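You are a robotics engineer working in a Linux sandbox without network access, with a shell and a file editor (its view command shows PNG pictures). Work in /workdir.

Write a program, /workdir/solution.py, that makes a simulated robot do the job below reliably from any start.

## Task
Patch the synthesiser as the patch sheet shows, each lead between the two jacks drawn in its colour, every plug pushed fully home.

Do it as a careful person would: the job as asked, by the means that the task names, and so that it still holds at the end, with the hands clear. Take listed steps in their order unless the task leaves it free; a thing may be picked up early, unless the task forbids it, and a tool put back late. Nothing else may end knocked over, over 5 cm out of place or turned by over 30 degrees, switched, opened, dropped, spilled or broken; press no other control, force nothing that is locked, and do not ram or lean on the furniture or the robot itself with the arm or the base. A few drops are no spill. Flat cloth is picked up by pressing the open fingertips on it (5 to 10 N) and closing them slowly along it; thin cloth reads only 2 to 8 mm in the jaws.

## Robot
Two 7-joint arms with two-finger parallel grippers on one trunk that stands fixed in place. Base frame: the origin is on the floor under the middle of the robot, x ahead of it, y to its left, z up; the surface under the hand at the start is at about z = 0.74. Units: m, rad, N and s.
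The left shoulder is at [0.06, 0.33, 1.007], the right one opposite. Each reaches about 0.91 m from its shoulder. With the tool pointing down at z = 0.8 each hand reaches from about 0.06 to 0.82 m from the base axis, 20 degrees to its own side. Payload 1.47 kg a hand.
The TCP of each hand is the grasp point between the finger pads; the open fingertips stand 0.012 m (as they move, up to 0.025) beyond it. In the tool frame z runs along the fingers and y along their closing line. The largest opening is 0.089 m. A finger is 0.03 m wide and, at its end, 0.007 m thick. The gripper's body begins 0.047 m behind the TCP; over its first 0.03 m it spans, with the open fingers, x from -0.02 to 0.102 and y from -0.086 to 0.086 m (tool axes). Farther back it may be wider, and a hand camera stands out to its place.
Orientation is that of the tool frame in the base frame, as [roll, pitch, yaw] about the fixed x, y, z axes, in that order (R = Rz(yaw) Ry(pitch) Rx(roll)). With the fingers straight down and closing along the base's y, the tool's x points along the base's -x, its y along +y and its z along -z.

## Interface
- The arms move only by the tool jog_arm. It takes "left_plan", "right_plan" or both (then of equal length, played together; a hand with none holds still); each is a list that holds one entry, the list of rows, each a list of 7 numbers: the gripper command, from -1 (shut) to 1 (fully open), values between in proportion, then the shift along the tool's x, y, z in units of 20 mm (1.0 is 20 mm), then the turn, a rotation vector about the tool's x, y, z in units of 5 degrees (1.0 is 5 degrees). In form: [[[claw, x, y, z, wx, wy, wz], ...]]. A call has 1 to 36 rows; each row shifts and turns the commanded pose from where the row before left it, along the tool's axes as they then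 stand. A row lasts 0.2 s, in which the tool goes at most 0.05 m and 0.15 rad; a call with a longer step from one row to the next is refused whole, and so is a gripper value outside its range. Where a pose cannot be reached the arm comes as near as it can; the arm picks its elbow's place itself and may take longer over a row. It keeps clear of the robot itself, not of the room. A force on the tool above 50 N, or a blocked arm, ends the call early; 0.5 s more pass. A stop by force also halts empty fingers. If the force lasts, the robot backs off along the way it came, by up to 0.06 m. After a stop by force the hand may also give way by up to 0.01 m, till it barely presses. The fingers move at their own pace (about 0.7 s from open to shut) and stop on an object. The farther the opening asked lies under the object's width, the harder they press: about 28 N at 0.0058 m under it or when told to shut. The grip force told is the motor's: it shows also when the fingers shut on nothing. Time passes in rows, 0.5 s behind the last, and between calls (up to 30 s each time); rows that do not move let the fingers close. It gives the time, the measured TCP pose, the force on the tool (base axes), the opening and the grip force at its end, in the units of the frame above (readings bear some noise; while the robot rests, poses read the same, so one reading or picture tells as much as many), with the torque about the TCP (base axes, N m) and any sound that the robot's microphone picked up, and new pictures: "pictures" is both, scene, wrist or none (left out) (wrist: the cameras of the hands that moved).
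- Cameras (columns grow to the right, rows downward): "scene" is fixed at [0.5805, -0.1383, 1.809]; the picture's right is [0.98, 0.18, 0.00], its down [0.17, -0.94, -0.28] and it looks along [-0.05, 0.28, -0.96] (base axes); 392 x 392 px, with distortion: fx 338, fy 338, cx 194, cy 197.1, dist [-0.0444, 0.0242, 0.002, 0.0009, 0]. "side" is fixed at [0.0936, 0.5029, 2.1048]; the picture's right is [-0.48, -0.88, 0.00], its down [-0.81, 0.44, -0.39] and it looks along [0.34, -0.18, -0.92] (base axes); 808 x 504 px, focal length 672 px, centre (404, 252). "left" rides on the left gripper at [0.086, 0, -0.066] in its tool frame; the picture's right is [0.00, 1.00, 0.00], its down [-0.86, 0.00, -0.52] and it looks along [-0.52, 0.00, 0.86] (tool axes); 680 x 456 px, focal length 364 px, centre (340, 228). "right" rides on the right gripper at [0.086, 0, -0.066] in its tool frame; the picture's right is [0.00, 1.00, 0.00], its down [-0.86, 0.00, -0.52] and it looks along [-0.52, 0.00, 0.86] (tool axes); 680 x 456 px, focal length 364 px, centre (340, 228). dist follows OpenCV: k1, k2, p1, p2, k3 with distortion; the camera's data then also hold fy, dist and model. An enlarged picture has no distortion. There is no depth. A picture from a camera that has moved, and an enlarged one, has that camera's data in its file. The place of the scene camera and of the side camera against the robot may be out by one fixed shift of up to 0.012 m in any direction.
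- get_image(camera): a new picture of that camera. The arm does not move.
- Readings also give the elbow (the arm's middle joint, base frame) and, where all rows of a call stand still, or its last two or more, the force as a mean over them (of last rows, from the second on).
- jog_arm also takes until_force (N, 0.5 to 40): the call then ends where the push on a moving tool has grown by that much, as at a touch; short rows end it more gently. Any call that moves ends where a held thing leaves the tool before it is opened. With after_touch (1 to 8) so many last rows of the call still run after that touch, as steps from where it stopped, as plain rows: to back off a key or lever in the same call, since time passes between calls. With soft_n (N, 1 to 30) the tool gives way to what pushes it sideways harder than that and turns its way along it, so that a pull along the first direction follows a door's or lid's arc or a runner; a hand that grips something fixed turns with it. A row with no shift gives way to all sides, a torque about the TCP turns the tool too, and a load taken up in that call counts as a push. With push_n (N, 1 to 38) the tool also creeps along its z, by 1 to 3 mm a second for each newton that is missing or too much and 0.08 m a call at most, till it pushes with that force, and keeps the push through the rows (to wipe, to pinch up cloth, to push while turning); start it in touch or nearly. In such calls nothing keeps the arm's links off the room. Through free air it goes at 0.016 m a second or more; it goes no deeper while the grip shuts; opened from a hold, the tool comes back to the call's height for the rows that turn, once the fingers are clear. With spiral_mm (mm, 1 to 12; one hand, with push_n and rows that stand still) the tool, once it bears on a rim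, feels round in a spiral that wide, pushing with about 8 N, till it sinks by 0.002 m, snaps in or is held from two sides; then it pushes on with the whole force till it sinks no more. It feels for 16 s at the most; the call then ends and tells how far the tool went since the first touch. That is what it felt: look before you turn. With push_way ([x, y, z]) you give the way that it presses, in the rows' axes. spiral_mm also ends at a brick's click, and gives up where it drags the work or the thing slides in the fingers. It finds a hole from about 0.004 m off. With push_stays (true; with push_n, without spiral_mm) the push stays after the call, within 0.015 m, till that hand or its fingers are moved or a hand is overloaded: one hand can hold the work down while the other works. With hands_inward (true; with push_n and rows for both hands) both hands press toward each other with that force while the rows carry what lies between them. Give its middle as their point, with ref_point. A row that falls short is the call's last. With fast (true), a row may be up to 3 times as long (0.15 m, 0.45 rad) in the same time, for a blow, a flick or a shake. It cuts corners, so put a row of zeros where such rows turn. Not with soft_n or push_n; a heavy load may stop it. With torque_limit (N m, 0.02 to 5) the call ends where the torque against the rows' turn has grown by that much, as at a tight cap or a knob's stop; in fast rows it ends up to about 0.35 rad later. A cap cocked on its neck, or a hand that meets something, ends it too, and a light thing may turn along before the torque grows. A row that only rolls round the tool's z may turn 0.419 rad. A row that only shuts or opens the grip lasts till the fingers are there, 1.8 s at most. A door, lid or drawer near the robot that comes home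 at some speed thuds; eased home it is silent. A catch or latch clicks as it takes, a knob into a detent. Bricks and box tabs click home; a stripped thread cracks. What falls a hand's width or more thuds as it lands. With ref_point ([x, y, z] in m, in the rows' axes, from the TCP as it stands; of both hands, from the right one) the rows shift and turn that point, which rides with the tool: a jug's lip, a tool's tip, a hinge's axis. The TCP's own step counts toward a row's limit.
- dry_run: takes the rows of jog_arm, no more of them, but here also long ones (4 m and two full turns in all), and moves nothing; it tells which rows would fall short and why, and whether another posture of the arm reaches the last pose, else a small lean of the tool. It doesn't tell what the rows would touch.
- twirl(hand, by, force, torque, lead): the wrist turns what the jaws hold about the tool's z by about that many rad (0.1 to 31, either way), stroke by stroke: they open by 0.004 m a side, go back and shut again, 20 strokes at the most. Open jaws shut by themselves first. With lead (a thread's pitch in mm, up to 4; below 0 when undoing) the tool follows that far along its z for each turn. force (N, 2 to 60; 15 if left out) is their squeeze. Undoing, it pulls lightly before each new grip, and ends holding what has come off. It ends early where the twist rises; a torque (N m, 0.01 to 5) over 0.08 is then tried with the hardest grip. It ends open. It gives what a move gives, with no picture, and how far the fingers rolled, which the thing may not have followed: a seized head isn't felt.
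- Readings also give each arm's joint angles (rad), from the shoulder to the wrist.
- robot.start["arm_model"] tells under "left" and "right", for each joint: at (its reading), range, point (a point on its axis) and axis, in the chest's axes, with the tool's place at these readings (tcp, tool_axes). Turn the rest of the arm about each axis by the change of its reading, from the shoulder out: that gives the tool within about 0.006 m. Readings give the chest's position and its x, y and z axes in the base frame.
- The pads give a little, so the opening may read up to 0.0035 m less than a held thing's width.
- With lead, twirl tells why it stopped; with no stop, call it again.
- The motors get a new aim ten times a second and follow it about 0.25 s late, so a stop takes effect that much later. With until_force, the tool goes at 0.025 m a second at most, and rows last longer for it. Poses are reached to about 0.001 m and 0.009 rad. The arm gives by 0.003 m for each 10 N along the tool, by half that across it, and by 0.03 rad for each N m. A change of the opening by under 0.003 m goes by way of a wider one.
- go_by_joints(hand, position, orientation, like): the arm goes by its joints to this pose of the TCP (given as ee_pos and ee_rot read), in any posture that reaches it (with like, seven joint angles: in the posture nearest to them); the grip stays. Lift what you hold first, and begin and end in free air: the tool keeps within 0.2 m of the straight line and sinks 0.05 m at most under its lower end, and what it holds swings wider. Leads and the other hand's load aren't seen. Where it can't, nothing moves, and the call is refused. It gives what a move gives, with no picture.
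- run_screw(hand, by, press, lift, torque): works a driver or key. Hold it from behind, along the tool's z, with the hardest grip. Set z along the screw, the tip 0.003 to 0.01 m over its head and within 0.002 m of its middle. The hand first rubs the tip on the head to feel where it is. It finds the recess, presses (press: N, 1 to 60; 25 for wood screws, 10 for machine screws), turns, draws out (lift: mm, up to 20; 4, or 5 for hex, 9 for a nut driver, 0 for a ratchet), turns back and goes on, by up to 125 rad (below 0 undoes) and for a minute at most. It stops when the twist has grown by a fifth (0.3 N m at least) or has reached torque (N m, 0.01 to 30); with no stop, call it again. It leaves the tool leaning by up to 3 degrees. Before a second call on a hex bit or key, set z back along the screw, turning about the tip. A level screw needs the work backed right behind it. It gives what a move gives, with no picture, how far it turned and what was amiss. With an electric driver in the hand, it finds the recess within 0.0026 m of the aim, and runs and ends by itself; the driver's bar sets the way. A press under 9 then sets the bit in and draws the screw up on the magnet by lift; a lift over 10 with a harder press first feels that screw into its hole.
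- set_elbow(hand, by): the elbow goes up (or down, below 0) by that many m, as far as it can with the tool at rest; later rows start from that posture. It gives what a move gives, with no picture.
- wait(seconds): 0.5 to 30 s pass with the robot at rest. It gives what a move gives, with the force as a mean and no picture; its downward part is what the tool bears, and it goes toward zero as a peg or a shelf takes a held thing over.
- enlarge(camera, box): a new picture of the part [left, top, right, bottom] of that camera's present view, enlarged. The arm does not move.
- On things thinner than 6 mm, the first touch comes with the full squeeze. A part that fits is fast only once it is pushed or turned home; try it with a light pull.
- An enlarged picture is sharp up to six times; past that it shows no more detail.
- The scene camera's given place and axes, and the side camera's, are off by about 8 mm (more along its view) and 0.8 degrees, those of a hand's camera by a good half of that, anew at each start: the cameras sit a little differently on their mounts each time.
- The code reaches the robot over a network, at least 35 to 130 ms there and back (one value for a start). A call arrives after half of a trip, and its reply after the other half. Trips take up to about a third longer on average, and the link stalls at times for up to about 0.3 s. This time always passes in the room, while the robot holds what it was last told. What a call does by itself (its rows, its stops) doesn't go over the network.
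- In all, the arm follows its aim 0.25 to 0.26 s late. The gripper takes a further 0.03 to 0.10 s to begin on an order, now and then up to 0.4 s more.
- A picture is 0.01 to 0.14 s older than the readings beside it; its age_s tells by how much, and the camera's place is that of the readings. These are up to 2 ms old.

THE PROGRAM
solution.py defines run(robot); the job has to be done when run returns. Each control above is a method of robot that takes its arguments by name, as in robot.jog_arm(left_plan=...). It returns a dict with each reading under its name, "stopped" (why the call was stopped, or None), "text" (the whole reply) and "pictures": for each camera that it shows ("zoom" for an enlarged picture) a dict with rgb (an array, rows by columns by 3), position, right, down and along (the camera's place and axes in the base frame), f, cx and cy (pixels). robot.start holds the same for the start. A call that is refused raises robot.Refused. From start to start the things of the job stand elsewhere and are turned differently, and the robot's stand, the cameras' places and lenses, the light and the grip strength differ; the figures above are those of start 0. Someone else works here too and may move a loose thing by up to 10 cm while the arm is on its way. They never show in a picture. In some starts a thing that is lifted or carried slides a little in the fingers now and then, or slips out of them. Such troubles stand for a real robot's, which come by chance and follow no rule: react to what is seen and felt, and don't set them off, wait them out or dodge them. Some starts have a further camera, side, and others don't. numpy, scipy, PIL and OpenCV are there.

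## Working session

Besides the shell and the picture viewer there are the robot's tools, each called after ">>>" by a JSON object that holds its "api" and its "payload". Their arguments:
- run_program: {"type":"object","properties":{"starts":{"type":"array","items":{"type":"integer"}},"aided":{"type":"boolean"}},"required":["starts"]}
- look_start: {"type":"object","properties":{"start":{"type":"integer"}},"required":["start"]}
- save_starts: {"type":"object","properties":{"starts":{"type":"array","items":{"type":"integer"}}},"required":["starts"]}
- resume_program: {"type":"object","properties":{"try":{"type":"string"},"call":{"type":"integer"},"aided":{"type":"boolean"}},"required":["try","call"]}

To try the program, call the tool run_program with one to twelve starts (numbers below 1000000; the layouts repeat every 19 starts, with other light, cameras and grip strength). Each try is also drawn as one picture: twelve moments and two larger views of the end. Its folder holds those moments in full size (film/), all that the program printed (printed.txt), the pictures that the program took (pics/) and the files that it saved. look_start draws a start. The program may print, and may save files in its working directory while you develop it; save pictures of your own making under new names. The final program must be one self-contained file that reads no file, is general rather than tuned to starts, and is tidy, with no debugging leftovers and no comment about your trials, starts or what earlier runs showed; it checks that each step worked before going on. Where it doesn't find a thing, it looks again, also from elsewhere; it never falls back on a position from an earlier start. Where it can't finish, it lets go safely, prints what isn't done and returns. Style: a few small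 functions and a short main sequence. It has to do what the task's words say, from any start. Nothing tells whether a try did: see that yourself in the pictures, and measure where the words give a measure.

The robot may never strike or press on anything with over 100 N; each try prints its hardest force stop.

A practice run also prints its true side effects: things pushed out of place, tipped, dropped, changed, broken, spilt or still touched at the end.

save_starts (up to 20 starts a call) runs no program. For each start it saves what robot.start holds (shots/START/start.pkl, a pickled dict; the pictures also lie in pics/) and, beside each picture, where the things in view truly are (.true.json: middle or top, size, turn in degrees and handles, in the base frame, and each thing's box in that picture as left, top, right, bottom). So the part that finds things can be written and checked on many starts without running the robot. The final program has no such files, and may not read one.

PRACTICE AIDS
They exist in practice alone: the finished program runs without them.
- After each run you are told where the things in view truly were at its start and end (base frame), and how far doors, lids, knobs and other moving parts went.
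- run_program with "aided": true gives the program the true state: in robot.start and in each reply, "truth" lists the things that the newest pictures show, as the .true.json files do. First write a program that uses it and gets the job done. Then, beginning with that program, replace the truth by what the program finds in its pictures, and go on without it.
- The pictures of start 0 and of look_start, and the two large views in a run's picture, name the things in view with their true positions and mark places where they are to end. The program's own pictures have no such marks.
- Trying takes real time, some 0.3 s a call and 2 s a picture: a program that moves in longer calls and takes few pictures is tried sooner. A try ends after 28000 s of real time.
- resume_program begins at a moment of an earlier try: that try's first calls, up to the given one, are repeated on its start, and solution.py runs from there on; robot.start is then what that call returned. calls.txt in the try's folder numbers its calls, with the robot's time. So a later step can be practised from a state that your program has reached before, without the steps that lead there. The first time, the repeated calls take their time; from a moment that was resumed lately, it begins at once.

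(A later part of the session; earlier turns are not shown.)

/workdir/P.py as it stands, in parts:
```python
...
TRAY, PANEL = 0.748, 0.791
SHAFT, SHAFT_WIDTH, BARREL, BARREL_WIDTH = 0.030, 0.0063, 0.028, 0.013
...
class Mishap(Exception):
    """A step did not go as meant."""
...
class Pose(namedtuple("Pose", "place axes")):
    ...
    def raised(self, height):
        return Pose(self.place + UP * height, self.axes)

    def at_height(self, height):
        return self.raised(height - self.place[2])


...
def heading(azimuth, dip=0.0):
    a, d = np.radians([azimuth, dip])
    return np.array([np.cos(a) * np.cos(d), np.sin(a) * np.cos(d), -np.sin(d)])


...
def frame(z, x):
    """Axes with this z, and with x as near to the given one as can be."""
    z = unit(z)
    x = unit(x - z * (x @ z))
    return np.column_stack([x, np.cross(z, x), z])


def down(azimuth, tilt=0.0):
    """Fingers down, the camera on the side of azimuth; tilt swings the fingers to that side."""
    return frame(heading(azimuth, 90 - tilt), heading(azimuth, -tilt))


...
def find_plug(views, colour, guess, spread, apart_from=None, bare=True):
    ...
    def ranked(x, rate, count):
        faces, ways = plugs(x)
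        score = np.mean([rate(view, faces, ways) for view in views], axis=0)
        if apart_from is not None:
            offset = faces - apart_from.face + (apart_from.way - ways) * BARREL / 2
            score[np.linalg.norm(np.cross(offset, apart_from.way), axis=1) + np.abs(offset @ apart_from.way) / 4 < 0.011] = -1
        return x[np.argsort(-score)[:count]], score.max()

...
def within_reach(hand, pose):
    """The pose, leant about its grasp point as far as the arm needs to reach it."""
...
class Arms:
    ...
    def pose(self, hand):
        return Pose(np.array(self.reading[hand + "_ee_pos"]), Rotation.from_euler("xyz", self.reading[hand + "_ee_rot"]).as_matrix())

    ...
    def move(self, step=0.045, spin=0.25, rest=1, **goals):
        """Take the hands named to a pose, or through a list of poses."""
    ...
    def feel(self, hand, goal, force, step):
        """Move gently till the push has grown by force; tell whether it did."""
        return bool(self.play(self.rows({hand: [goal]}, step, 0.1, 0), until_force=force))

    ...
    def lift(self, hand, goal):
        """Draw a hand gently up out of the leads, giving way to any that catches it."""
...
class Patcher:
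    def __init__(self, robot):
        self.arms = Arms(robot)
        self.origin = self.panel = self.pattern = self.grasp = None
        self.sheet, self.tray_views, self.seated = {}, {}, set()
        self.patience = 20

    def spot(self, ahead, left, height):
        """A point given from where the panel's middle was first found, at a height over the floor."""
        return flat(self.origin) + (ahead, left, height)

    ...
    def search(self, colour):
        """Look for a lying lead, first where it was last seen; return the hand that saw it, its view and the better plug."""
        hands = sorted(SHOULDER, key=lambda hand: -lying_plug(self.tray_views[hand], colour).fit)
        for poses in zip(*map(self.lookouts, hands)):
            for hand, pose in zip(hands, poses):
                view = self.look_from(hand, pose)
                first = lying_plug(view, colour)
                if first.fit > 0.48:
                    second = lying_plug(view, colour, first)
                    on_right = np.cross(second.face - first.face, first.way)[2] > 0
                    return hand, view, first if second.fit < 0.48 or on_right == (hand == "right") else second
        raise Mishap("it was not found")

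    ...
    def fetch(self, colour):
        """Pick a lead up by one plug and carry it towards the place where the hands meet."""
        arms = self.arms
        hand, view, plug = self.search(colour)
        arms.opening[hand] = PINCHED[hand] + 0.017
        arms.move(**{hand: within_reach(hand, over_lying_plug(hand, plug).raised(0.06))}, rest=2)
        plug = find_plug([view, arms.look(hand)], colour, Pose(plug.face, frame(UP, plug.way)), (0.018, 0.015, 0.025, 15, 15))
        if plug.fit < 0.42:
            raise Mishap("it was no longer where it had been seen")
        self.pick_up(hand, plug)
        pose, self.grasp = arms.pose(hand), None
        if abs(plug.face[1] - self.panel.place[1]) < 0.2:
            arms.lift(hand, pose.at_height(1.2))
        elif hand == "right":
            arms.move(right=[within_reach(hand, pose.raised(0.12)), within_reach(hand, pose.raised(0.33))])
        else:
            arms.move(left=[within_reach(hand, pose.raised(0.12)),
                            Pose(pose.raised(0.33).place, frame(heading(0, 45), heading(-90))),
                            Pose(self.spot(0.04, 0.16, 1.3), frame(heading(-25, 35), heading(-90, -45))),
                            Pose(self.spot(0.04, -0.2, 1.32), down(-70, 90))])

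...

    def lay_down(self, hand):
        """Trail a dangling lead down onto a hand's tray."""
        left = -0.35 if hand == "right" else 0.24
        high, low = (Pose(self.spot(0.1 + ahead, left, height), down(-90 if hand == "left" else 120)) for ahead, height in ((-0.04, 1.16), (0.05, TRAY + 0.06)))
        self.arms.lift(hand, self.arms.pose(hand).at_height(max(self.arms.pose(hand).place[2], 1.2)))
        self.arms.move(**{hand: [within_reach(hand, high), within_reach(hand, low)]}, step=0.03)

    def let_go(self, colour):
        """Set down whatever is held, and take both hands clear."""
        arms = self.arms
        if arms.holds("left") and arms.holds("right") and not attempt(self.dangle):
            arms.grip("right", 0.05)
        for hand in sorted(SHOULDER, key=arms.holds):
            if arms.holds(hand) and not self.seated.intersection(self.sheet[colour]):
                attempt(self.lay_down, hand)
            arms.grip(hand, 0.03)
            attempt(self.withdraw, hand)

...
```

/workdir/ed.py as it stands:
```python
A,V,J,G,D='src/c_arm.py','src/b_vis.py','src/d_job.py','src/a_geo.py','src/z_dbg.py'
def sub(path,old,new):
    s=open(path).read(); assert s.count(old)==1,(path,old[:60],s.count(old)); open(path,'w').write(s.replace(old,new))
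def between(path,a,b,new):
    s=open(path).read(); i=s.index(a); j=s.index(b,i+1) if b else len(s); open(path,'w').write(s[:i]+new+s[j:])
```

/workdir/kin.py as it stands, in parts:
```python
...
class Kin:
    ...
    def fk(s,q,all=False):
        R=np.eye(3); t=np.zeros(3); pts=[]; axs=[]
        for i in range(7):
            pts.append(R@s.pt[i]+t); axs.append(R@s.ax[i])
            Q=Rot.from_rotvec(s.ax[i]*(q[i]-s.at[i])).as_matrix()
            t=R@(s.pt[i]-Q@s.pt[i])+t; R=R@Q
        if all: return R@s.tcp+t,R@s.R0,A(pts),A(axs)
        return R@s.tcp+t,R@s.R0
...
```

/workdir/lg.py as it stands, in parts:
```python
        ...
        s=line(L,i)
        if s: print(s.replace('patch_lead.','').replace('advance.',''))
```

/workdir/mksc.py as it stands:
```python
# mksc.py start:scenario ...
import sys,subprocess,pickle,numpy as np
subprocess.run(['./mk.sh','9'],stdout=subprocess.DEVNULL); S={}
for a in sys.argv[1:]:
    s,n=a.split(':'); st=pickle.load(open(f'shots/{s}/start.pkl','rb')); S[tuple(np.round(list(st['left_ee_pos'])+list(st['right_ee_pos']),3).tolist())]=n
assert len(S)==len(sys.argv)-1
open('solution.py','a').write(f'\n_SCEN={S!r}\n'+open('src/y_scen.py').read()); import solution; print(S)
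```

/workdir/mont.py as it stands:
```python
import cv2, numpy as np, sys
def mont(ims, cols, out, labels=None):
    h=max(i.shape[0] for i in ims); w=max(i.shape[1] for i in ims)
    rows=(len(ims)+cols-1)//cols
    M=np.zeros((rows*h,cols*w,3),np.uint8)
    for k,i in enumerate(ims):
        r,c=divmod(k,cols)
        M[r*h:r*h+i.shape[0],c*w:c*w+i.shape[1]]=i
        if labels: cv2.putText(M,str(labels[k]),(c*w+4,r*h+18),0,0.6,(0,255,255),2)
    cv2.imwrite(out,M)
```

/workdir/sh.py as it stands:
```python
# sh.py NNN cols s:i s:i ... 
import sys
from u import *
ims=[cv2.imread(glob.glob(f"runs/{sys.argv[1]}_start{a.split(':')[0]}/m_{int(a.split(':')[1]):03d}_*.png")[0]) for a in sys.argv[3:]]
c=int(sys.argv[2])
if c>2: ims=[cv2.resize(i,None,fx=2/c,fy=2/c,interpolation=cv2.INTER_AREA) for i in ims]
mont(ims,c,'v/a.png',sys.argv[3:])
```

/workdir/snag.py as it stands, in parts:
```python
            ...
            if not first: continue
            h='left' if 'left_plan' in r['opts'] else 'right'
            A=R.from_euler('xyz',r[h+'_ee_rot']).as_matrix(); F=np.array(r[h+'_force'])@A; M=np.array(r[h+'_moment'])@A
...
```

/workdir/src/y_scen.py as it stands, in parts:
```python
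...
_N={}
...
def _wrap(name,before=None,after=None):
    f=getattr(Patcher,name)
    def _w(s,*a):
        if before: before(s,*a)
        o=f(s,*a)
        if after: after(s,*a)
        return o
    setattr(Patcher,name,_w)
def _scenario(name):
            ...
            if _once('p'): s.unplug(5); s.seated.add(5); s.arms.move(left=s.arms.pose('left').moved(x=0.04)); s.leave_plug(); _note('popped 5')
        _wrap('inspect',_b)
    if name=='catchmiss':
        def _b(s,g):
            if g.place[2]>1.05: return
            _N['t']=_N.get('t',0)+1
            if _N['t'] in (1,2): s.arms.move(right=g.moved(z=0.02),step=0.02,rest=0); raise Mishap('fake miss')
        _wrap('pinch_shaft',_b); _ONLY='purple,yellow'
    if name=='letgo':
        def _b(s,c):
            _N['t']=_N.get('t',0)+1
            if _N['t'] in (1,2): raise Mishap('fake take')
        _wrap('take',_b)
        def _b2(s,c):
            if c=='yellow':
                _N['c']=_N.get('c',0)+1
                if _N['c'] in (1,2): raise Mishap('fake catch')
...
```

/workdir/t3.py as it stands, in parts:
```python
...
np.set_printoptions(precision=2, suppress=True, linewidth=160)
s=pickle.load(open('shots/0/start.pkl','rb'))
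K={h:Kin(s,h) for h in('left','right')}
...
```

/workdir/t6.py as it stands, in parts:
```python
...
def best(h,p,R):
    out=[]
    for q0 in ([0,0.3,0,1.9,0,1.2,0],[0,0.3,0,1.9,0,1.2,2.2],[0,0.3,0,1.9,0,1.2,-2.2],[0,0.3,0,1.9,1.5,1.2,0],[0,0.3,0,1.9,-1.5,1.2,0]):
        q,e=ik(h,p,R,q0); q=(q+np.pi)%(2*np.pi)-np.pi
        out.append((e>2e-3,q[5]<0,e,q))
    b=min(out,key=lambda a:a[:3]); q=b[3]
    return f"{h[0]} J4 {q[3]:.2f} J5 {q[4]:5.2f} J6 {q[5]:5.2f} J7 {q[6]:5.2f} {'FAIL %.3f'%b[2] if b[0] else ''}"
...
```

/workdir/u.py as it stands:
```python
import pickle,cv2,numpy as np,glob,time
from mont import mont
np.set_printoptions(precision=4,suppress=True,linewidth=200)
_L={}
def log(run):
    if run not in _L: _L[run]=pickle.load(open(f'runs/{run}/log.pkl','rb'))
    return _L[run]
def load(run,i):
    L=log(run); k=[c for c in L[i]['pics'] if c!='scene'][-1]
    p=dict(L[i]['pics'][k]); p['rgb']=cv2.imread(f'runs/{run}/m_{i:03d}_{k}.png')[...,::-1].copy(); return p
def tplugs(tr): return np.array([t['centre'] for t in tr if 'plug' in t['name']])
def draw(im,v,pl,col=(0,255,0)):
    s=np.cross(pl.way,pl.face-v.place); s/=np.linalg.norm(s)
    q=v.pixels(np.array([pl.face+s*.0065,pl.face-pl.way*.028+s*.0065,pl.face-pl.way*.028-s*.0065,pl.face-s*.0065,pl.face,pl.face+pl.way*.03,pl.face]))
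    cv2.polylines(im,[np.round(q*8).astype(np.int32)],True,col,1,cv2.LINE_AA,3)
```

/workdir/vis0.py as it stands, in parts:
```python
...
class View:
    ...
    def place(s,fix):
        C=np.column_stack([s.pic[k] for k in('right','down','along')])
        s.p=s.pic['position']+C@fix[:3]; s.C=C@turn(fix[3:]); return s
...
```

```bash
cd /workdir && python3 lg.py 026_start17 166 265 -q | cut -c1-190
```

```text
166 take.move t=276 r2 R(0.616,-0.197,1.154) w34.8 q(-0.1,1.6,1.5,1.8,-0.1)
167 attempt.advance MISHAP ('fakecatch',)
168 attempt.advance MISHAP ('fakecatch',)
169 let_go.grip t=277 r2 R(0.616,-0.198,1.153) w29.9 q(-0.1,1.6,1.5,1.8,-0.1)
170 attempt.withdraw.move t=279 r3 R(0.616,-0.277,1.154) w29.9 q(-0.1,1.5,1.5,2.0,-0.1)
171 attempt.withdraw.swing t=282 r6 R(0.486,-0.280,1.020) w29.9 q(-0.1,2.1,-0.0,1.2,-2.0)
172 lay_down.lift.feel t=284 r4 L(0.563,-0.131,1.201) w12.7 q(0.1,1.5,-1.3,1.0,1.6)
173 attempt.lay_down.move t=291 r21 L(0.659,0.379,0.812) w12.7 F(-3,0,10) q(-0.4,1.6,0.3,0.9,-1.8)
174 let_go.grip t=292 r6 L(0.659,0.379,0.812) w29.7 q(-0.4,1.6,0.3,0.9,-1.8)
175 attempt.withdraw.feel t=294 r4 L(0.657,0.379,0.831) w29.7 q(-0.4,1.6,0.3,0.9,-1.8)
176 withdraw.lift.feel t=303 r24 L(0.657,0.376,1.032) w29.7 q(-0.4,1.3,0.2,1.4,-1.8)
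177 attempt.withdraw.swing t=305 r8 L(0.476,0.330,1.080) w29.7 q(-0.0,1.9,-0.0,1.4,-0.2) heard: thud
178 fetch.search.lying_plug PLUG yellow fit 0.91 (0.466,0.398,0.752) way (-0.08,-0.98,-0.17) truth-est (-0.6,-1.3,1.4)
179 fetch.search.lying_plug PLUG yellow fit 0.79 (0.473,0.387,0.775) way (-0.00,-1.00,0.01) truth-est (-7.4,10.4,-21.3)
180 fetch.search.lying_plug PLUG yellow fit 0.14 (0.715,-0.342,0.751) way (-0.81,0.58,-0.08)
181 fetch.search.lying_plug PLUG yellow fit 0.14 (0.713,-0.341,0.783) way (0.83,-0.56,-0.02)
182 search.look_from.swing t=314 r8 L(0.536,0.375,1.040) w29.7 q(-0.1,1.8,-0.0,1.3,-1.7)
183 search.look_from.move t=315 r2 L(0.536,0.374,0.933) w29.7 q(-0.1,2.1,0.0,1.0,-1.7)
185 fetch.search.lying_plug PLUG yellow fit 0.84 (0.466,0.415,0.772) way (-0.97,-0.14,-0.17) truth-est (-6.5,10.1,-17.8)
186 fetch.search.lying_plug PLUG yellow fit 0.84 (0.465,0.414,0.773) way (-0.97,-0.21,-0.09) truth-est (-6.3,10.7,-18.4)
187 fetch.search.lying_plug PLUG yellow fit 0.83 (0.460,0.424,0.755) way (-0.98,-0.19,-0.10) truth-est (-1.1,0.9,-0.9)
188 fetch.search.lying_plug PLUG yellow fit 0.84 (0.529,0.362,0.774) way (0.59,-0.80,0.13) truth-est (-1.2,6.0,-14.5)
189 fetch.move t=327 r9 L(0.480,0.428,0.836) w29.7 q(-0.3,2.4,0.0,0.7,2.9)
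191 fetch PLUG yellow fit 0.84 (0.460,0.425,0.754) way (-0.98,-0.16,-0.14) truth-est (-0.4,0.3,0.3)
192 fetch.pick_up.feel t=332 r4 L(0.479,0.428,0.789) w29.7 q(-0.3,2.4,0.1,0.6,2.9)
193 fetch.pick_up.feel t=334 r4 L(0.479,0.428,0.777) w29.7 q(-0.3,2.4,0.1,0.5,2.9) TOUCH
194 fetch.pick_up.move t=335 r2 L(0.479,0.428,0.778) w29.7 q(-0.3,2.4,0.1,0.5,2.9)
195 pick_up.pinch.grip t=336 r2 L(0.479,0.428,0.778) w13.0 q(-0.3,2.4,0.1,0.5,2.9)
196 fetch.move t=341 r15 L(0.481,0.420,1.032) w13.0 q(-0.6,2.5,-0.4,0.7,0.2) the left forearm leant on something, up to 59 N | stopped in row 18 (left hand): the arm was blocked (forearm on 
197 fetch.move MISHAP ('amovewasstopped',)
198 pass_to_right.move t=343 r5 L(0.484,0.395,1.040) w13.0 q(-0.5,2.5,-0.3,0.7,0.1) R(0.489,-0.276,1.031) w40.0 q(-0.1,2.0,0.1,1.3,-2.0) the left forearm leant on something, up to 18 N | sto
199 pass_to_right.move MISHAP ('amovewasstopped',)
200 let_go.grip t=344 r2 R(0.489,-0.276,1.031) w29.9 q(-0.1,2.0,0.1,1.3,-2.0)
201 attempt.withdraw.swing t=345 r2 R(0.486,-0.280,1.020) w29.9 q(-0.1,2.1,-0.0,1.2,-2.0)
202 lay_down.lift.feel t=352 r18 L(0.484,0.395,1.200) w13.0 q(-0.4,2.0,-0.2,1.1,0.1)
203 attempt.lay_down.move t=357 r14 L(0.656,0.380,0.808) w13.0 q(-0.6,1.6,0.5,0.9,-2.0)
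204 let_go.grip t=358 r3 L(0.656,0.380,0.808) w30.0 q(-0.6,1.6,0.5,0.9,-2.0)
205 attempt.withdraw.feel t=360 r2 L(0.656,0.380,0.832) w30.0 q(-0.7,1.6,0.5,1.0,-2.0)
206 withdraw.lift.feel t=368 r8 L(0.656,0.380,1.030) w30.0 q(-0.7,1.3,0.3,1.5,-1.9)
207 attempt.withdraw.swing t=371 r4 L(0.476,0.330,1.080) w30.0 q(-0.0,1.9,-0.0,1.4,-0.2)
208 fetch.search.lying_plug PLUG yellow fit 0.91 (0.466,0.398,0.752) way (-0.08,-0.98,-0.17) truth-est (-0.6,-1.3,1.4)
209 fetch.search.lying_plug PLUG yellow fit 0.79 (0.473,0.387,0.775) way (-0.00,-1.00,0.01) truth-est (-7.4,10.4,-21.3)
210 fetch.search.lying_plug PLUG yellow fit 0.14 (0.715,-0.342,0.751) way (-0.81,0.58,-0.08)
211 fetch.search.lying_plug PLUG yellow fit 0.14 (0.713,-0.341,0.783) way (0.83,-0.56,-0.02)
212 search.look_from.swing t=379 r6 L(0.537,0.375,1.040) w30.0 q(-0.1,1.8,0.0,1.3,-1.7)
213 search.look_from.move t=380 r1 L(0.535,0.374,0.931) w30.0 q(-0.1,2.1,0.0,1.0,-1.7)
215 fetch.search.lying_plug PLUG yellow fit 0.91 (0.549,0.337,0.754) way (-0.13,-0.98,-0.16) truth-est (0.2,-1.1,-0.3)
216 fetch.search.lying_plug PLUG yellow fit 0.75 (0.547,0.329,0.781) way (-0.15,-0.98,0.10) truth-est (2.1,7.0,-26.1)
217 fetch.search.lying_plug PLUG yellow fit 0.88 (0.550,0.338,0.744) way (-0.14,-0.99,-0.04) truth-est (-0.3,-2.0,9.5)
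218 fetch.search.lying_plug PLUG yellow fit 0.75 (0.547,0.329,0.781) way (-0.15,-0.98,0.10) truth-est (2.1,7.0,-26.1)
219 fetch.move t=388 r8 L(0.551,0.358,0.838) w30.0 q(-0.1,2.1,0.0,0.8,-1.8)
221 fetch PLUG yellow fit 0.86 (0.549,0.337,0.754) way (-0.13,-0.98,-0.16) truth-est (0.3,-0.8,-0.7)
222 fetch.pick_up.feel t=394 r5 L(0.551,0.357,0.789) w30.0 q(-0.1,2.2,0.0,0.6,-1.8)
223 fetch.pick_up.feel t=395 r3 L(0.552,0.357,0.780) w30.0 q(-0.1,2.2,0.0,0.6,-1.8) TOUCH
224 fetch.pick_up.move t=396 r3 L(0.553,0.357,0.782) w30.0 q(-0.1,2.1,0.0,0.6,-1.8)
225 pick_up.pinch.grip t=397 r5 L(0.555,0.357,0.785) w0.0 F(-0,1,6) q(-0.1,2.1,0.0,0.6,-1.8)
226 pick_up.pinch.grip t=399 r4 L(0.555,0.357,0.785) w30.1 q(-0.1,2.1,0.0,0.6,-1.8)
227 fetch.pick_up.move t=400 r2 L(0.554,0.356,0.780) w30.4 F(-1,-0,5) q(-0.1,2.1,0.0,0.6,-1.8)
228 fetch.pick_up.grip t=402 r4 L(0.554,0.356,0.780) w56.2 q(-0.1,2.1,0.0,0.6,-1.8)
229 fetch.pick_up MISHAP ('itsplugwasnotgripped',)
230 let_go.grip t=403 r2 L(0.554,0.356,0.780) w30.0 q(-0.1,2.1,0.0,0.6,-1.8)
231 attempt.withdraw.feel t=404 r3 L(0.552,0.356,0.802) w30.0 q(-0.1,2.1,0.0,0.7,-1.8)
232 withdraw.lift.feel t=414 r12 L(0.551,0.356,1.030) w30.0 q(-0.1,1.8,0.0,1.3,-1.8)
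233 attempt.withdraw.swing t=417 r3 L(0.476,0.330,1.079) w30.0 q(-0.0,1.9,0.0,1.4,-0.2)
234 let_go.grip t=417 r1 R(0.486,-0.280,1.020) w29.9 q(-0.1,2.1,-0.0,1.2,-2.0)
235 inspect.look_from.swing t=420 r3 L(0.477,0.148,1.040) w30.0 q(0.1,1.9,0.0,1.3,-2.1)
236 inspect.look_from.move t=421 r1 L(0.477,0.150,1.030) w30.0 q(0.1,2.0,0.0,1.3,-2.1)
238 attempt.inspect.relocate PANEL (-0.2,-0.1,0.0) 0.88
239 attempt.inspect PANEL (-0.2,-0.1,0.0) 0.88
242 lead note ('yellow',)
243 fetch.search.lying_plug PLUG yellow fit 0.91 (0.466,0.398,0.752) way (-0.08,-0.98,-0.17) truth-est (-0.6,-1.3,1.4)
244 fetch.search.lying_plug PLUG yellow fit 0.79 (0.473,0.387,0.775) way (-0.00,-1.00,0.01) truth-est (-7.4,10.4,-21.3)
245 fetch.search.lying_plug PLUG yellow fit 0.14 (0.715,-0.342,0.751) way (-0.81,0.58,-0.08)
246 fetch.search.lying_plug PLUG yellow fit 0.14 (0.713,-0.341,0.783) way (0.83,-0.56,-0.02)
247 search.look_from.swing t=431 r5 L(0.536,0.376,1.040) w30.0 q(-0.1,1.8,0.0,1.3,-1.7)
248 search.look_from.move t=432 r2 L(0.536,0.374,0.930) w30.0 q(-0.1,2.1,0.0,1.0,-1.7)
250 fetch.search.lying_plug PLUG yellow fit 0.91 (0.553,0.338,0.754) way (-0.09,-0.98,-0.15) truth-est (-0.0,-0.7,-0.9)
251 fetch.search.lying_plug PLUG yellow fit 0.75 (0.551,0.330,0.777) way (-0.11,-0.99,0.11) truth-est (1.9,6.6,-22.9)
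252 fetch.search.lying_plug PLUG yellow fit 0.87 (0.553,0.339,0.743) way (-0.11,-0.99,-0.05) truth-est (-0.7,-2.3,10.8)
253 fetch.search.lying_plug PLUG yellow fit 0.75 (0.551,0.330,0.777) way (-0.11,-0.99,0.11) truth-est (1.9,6.6,-22.9)
254 fetch.move t=441 r5 L(0.555,0.359,0.837) w30.0 q(-0.1,2.1,0.0,0.8,-1.7)
256 fetch PLUG yellow fit 0.85 (0.553,0.338,0.754) way (-0.09,-0.98,-0.18) truth-est (-0.2,-0.7,-1.0)
257 fetch.pick_up.feel t=446 r4 L(0.554,0.356,0.790) w30.0 q(-0.1,2.1,0.1,0.6,-1.8)
258 fetch.pick_up.feel t=448 r3 L(0.555,0.356,0.780) w30.0 q(-0.1,2.1,0.1,0.6,-1.8) TOUCH
259 fetch.pick_up.move t=448 r2 L(0.555,0.356,0.782) w30.0 q(-0.1,2.1,0.1,0.6,-1.8)
260 pick_up.pinch.grip t=450 r4 L(0.556,0.357,0.785) w0.1 F(-1,1,6) q(-0.1,2.1,0.1,0.6,-1.8)
261 pick_up.pinch.grip t=451 r4 L(0.556,0.357,0.785) w29.8 q(-0.1,2.1,0.1,0.6,-1.8)
262 fetch.pick_up.move t=452 r2 L(0.555,0.357,0.780) w29.8 F(-1,-0,5) q(-0.1,2.1,0.1,0.6,-1.8)
263 fetch.pick_up.grip t=454 r4 L(0.555,0.357,0.780) w56.0 q(-0.1,2.1,0.1,0.6,-1.8)
264 fetch.pick_up MISHAP ('itsplugwasnotgripped',)
```

```bash
cd /workdir && python3 sh.py 026 2 17:184 17:190 17:214 17:220; python3 - <<'E'
from u import *
L=log('026_start17')
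print([l for l in L[196]['text'].split('\n') if 'forearm' in l], L[196]['left_joint angles'], L[196]['left_elbow'], L[196]['left_ee_rot'])
E
cat kin.py el.py | head -70
```

```text
['the left forearm leant on something, up to 59 N', 'stopped in row 18 (left hand): the arm was blocked (forearm on something outside); the commanded pose is now the measured one'] [0.394, -0.604, -0.579, 2.501, -0.387, 0.688, 0.164] [-0.0467, 0.4079, 1.2761] [3.1, -0.497, 0.115]
import numpy as np, pickle
from scipy.spatial.transform import Rotation as Rot
from scipy.optimize import least_squares
A=np.array
class Kin:
    def __init__(s,start,h):
        m=start['arm_model'][h]; s.at=A(m['at']); s.rng=A(m['range']); s.pt=A(m['point'])+start['chest position']; s.ax=A(m['axis']); s.ax/=np.linalg.norm(s.ax,axis=1)[:,None]
        s.tcp=A(m['tcp'])+start['chest position']; s.R0=A(m['tool_axes']).T
    def fk(s,q,all=False):
        R=np.eye(3); t=np.zeros(3); pts=[]; axs=[]
        for i in range(7):
            pts.append(R@s.pt[i]+t); axs.append(R@s.ax[i])
            Q=Rot.from_rotvec(s.ax[i]*(q[i]-s.at[i])).as_matrix()
            t=R@(s.pt[i]-Q@s.pt[i])+t; R=R@Q
        if all: return R@s.tcp+t,R@s.R0,A(pts),A(axs)
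        return R@s.tcp+t,R@s.R0
    def ik(s,p,R,q0,w=0.003):
        def f(q):
            a,B=s.fk(q); return np.r_[(a-p)*5,Rot.from_matrix(R@B.T).as_rotvec(),w*(q-q0)]
        r=least_squares(f,np.clip(q0,s.rng[:,0]+.06,s.rng[:,1]-.06),bounds=(s.rng[:,0]+.05,s.rng[:,1]-.05))
        return r.x,np.linalg.norm(r.fun[:6])
import sys
from u import *
L=log(sys.argv[1]); h=sys.argv[2]
for i,r in enumerate(L):
    if 'opts' in r and (h+'_plan' in r['opts'] or r['opts'].get('hand')==h) and 'grip' not in r['who'] and 'feel' not in r['who'] and int(sys.argv[3])<=i<=int(sys.argv[4]):
        print(i,r['who'][-22:],np.round(r[h+'_ee_pos'],2),'el',np.round(r[h+'_elbow'],2),np.round(r[h+'_joint angles'],1))
```

View /workdir/v/a.png

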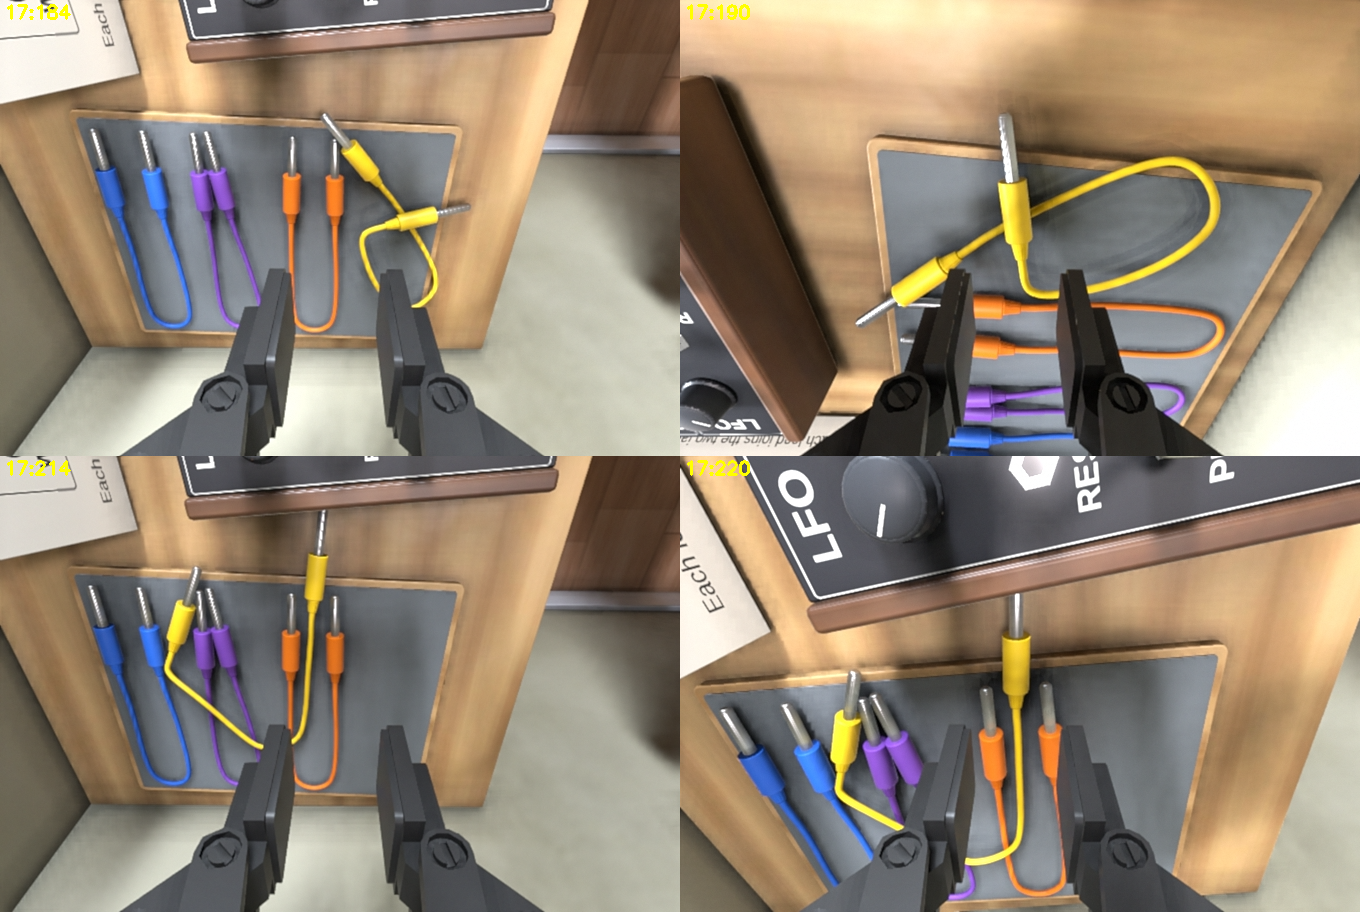

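```bash
cd /workdir && cat > t19.py <<'E'
from u import *
from kin import Kin
import glob
np.set_printoptions(precision=3,suppress=True,linewidth=170)
K=Kin(pickle.load(open('shots/0/start.pkl','rb')),'left')
def desk(s):
    import json
    return {0:.05,7:.05,8:.05,12:-.05,15:-.05}.get(s%19,0)
print('contacts')
for d in sorted(glob.glob('runs/0[12]*_*')):
    try: L=log(d[5:])
    except: continue
    s=int(d.split('start')[1]); n=0
    for i,r in enumerate(L):
        if 'opts' in r and 'left forearm leant' in r['text'] and 'blocked' in r['text'] and n<1:
            n+=1; p=K.fk(np.array(r['left_joint angles']),True)[2]; print(d[5:],i,r['who'][-25:],'elbow',np.array(r['left_elbow'])-(0,desk(s),0),'pts y',p[3:,1]-desk(s),'x',p[3:,0],'q',np.round(r['left_joint angles'],1))
print('nominal'); out=[]
for d in sorted(glob.glob('runs/02[45]_*')):
    L=log(d[5:]); s=int(d.split('start')[1]); best={}
    for i,r in enumerate(L):
        if 'left_elbow' in r and ('left_plan' in r['opts'] or r['opts'].get('hand')=='left') and i>3:
            p=K.fk(np.array(r['left_joint angles']),True)[2]; y=p[3:6,1].max()-desk(s); w=r['who'].replace('patch_lead.','').replace('advance.','')
            if y>best.get(w,(0,))[0]: best[w]=(y,d[9:],i,w,p[3:,1]-desk(s),np.round(r['left_joint angles'],1))
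    out+=best.values()
for o in sorted(out,key=lambda o:-o[0])[:14]: print(round(o[0],3),*o[1:])
E
python3 t19.py
```

```text
contacts
017_start14 185 inspect.move elbow [-0.039  0.435  1.267] pts y [0.436 0.219 0.219 0.164] x [-0.039  0.233  0.233  0.314] q [ 0.8 -0.7 -0.1  2.6 -0.4  1.  -2.3]
017_start17 161 inspect.move elbow [-0.025  0.432  1.275] pts y [0.434 0.23  0.23  0.176] x [-0.022  0.258  0.258  0.341] q [ 0.8 -0.6 -0.2  2.6 -0.4  0.9 -2.3]
017_start18 380 inspect.move elbow [-0.015  0.421  1.282] pts y [0.421 0.22  0.22  0.168] x [-0.017  0.264  0.264  0.347] q [ 0.8 -0.6 -0.2  2.5 -0.4  0.9 -2.3]
017_start32 390 inspect.move elbow [-0.007  0.429  1.278] pts y [0.431 0.198 0.198 0.141] x [-0.009  0.248  0.248  0.325] q [ 0.9 -0.6 -0.2  2.5 -0.4  1.  -2.2]
021_start24680 1576 advance.fetch.move elbow [-0.011  0.421  1.284] pts y [0.419 0.384 0.384 0.365] x [-0.009  0.34   0.34   0.462] q [ 0.6 -0.5 -0.6  2.2 -0.3  0.5 -1.3]
023_start1020 0 survey.find_panel.move elbow [-0.053  0.417  1.268] pts y [0.417 0.326 0.326 0.304] x [-0.054  0.285  0.285  0.357] q [ 0.5 -0.7 -0.3  2.4 -0.2  1.4 -2.2]
023_start1023 5 attempt.survey.move elbow [0.218 0.361 1.253] pts y [0.36  0.319 0.319 0.277] x [0.22  0.544 0.544 0.617] q [-0.3  0.4  0.4  1.8  0.6  1.  -2. ]
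026_start17 196 advance.fetch.move elbow [-0.047  0.408  1.276] pts y [0.407 0.421 0.421 0.417] x [-0.049  0.296  0.296  0.409] q [ 0.4 -0.6 -0.6  2.5 -0.4  0.7  0.2]
nominal
0.415 start3014 181 fetch.move [0.399 0.415 0.415 0.417] [-0.1  0.5  0.1  1.8 -0.   0.9 -1.6]
0.415 start3017 257 fetch.move [0.39  0.415 0.415 0.421] [ 0.1 -0.1 -0.2  2.6 -0.1  0.7 -1.8]
0.414 start3014 335 fetch.pick_up.feel [0.403 0.414 0.414 0.416] [-0.1  0.9  0.1  1.2 -0.1  1.  -1.6]
0.413 start3014 336 fetch.pick_up.move [0.402 0.413 0.413 0.414] [-0.1  0.9  0.1  1.2 -0.1  1.  -1.6]
0.413 start3014 337 pick_up.pinch.grip [0.402 0.413 0.413 0.414] [-0.1  0.9  0.1  1.2 -0.1  1.  -1.6]
0.412 start9 530 fetch.pick_up.feel [0.362 0.412 0.412 0.426] [-0.2  0.5  0.   2.   0.   0.7 -1.8]
0.411 start9 171 fetch.move [0.363 0.411 0.411 0.423] [-0.2  0.6  0.   1.7 -0.   0.9 -1.7]
0.411 start9 532 fetch.pick_up.move [0.363 0.411 0.411 0.425] [-0.2  0.5  0.   2.  -0.   0.7 -1.8]
0.411 start3017 262 fetch.pick_up.move [0.384 0.411 0.411 0.421] [ 0.1  0.1 -0.2  2.6  0.   0.4 -1.8]
0.411 start3017 263 pick_up.pinch.grip [0.384 0.411 0.411 0.421] [ 0.1  0.1 -0.2  2.6  0.   0.4 -1.8]
0.411 start3017 261 fetch.pick_up.feel [0.384 0.411 0.411 0.421] [ 0.1  0.1 -0.2  2.6  0.   0.4 -1.8]
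0.411 start4 244 fetch.move [0.344 0.411 0.411 0.429] [ 0.  -0.1 -0.3  2.6 -0.   0.6 -1.9]
0.411 start9 533 pick_up.pinch.grip [0.363 0.411 0.411 0.424] [-0.2  0.5  0.   2.  -0.   0.7 -1.8]
0.41 start13 313 fetch.pick_up.feel [0.365 0.41  0.41  0.421] [-0.2  0.7  0.   1.6 -0.   0.9 -1.7]
```

```bash
cd /workdir && python3 - <<'E'
from ed import *
sub(V,'''            offset = faces - apart_from.face + (apart_from.way - ways) * BARREL / 2
''','''            offset, sight = faces - apart_from.face + (apart_from.way - ways) * BARREL / 2, apart_from.face - views[0].place
            offset -= sight * offset[:, 2:] / sight[2]
''')
sub(J,"        self.patience = 20\n","        self.patience, self.other_end = 20, False\n")
sub(J,'''                    on_right = np.cross(second.face - first.face, first.way)[2] > 0
                    return hand, view, first if second.fit < 0.48 or on_right == (hand == "right") else second
''','''                    handy = (np.cross(second.face - first.face, first.way)[2] > 0) == (hand == "right")
                    return hand, view, first if second.fit < 0.48 or handy != self.other_end else second
''')
sub(J,'''        """Pick a lead up by one plug and carry it towards the place where the hands meet."""
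        arms = self.arms
        hand, view, plug = self.search(colour)
''','''        """Pick a lead up by one plug, or by the other after a miss, and carry it towards the place where the hands meet."""
        arms = self.arms
        hand, view, plug = self.search(colour)
        self.other_end = not self.other_end
''')
sub(J,"        pose, self.grasp = arms.pose(hand), None\n","        pose, self.grasp, self.other_end = arms.pose(hand), None, False\n")
sub(J,'''            arms.move(left=[within_reach(hand, pose.raised(0.12)),
                            Pose(pose.raised(0.33).place, frame(heading(0, 45), heading(-90))),
''','''            off_wall = np.minimum(pose.raised(0.33).place, self.spot(1, 0.22, 2))
            arms.move(left=[within_reach(hand, Pose(pose.raised(0.12).place, down(-90))),
                            Pose(off_wall, frame(heading(0, 45), heading(-90))),
''')
between(J,"    def lay_down(","    def let_go(",'''    def lay_down(self, hand):
        """Trail a dangling lead down onto a hand's tray, the hand turned so that the lead hangs free of it."""
        arms = self.arms
        left, axes = (-0.35, down(120)) if hand == "right" else (0.23, down(0, 45) if self.grasp else down(-90))
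        high, low = (within_reach(hand, Pose(self.spot(ahead, left, height), axes)) for ahead, height in ((0.03, 1.16), (0.11, TRAY + 0.06)))
        arms.lift(hand, arms.pose(hand).at_height(max(arms.pose(hand).place[2], 1.2)))
        arms.move(**{hand: [high, low.raised(0.03)]}, step=0.03, rest=0)
        arms.feel(hand, low, 4, 0.01)

''')
sub(J,'''off_wall = np.minimum(pose.raised(0.33).place, self.spot(1, 0.22, 2))''','''off_wall = self.spot(pose.place[0] - self.origin[0], 0.22, pose.place[2] + 0.33)''')
sub('src/y_scen.py',"    if name=='letgo':",'''    if name.startswith('lay'):
        _ONLY=name[4:]
        def _b(s,g):
            if g.place[2]>1.05: return
            _N['t']=_N.get('t',0)+1
            if _N['t'] in (1,2): s.arms.move(right=g,step=0.02,rest=0); raise Mishap('fake miss')
        _wrap('pinch_shaft',_b)
    if name=='letgo':''')
sub(D,"_MAXM=9","_MAXM=8")
E
python3 mksc.py 17:letgo 15:lay_yellow,blue 12:lay_purple,orange 16:lay_blue 0:lay_white,purple 3:lay_orange | cut -c1-100
```

```text
{(0.404, 0.35, 1.069, 0.388, -0.052, 1.097): 'letgo', (0.54, 0.387, 0.999, 0.445, -0.127, 1.038): 'l
```

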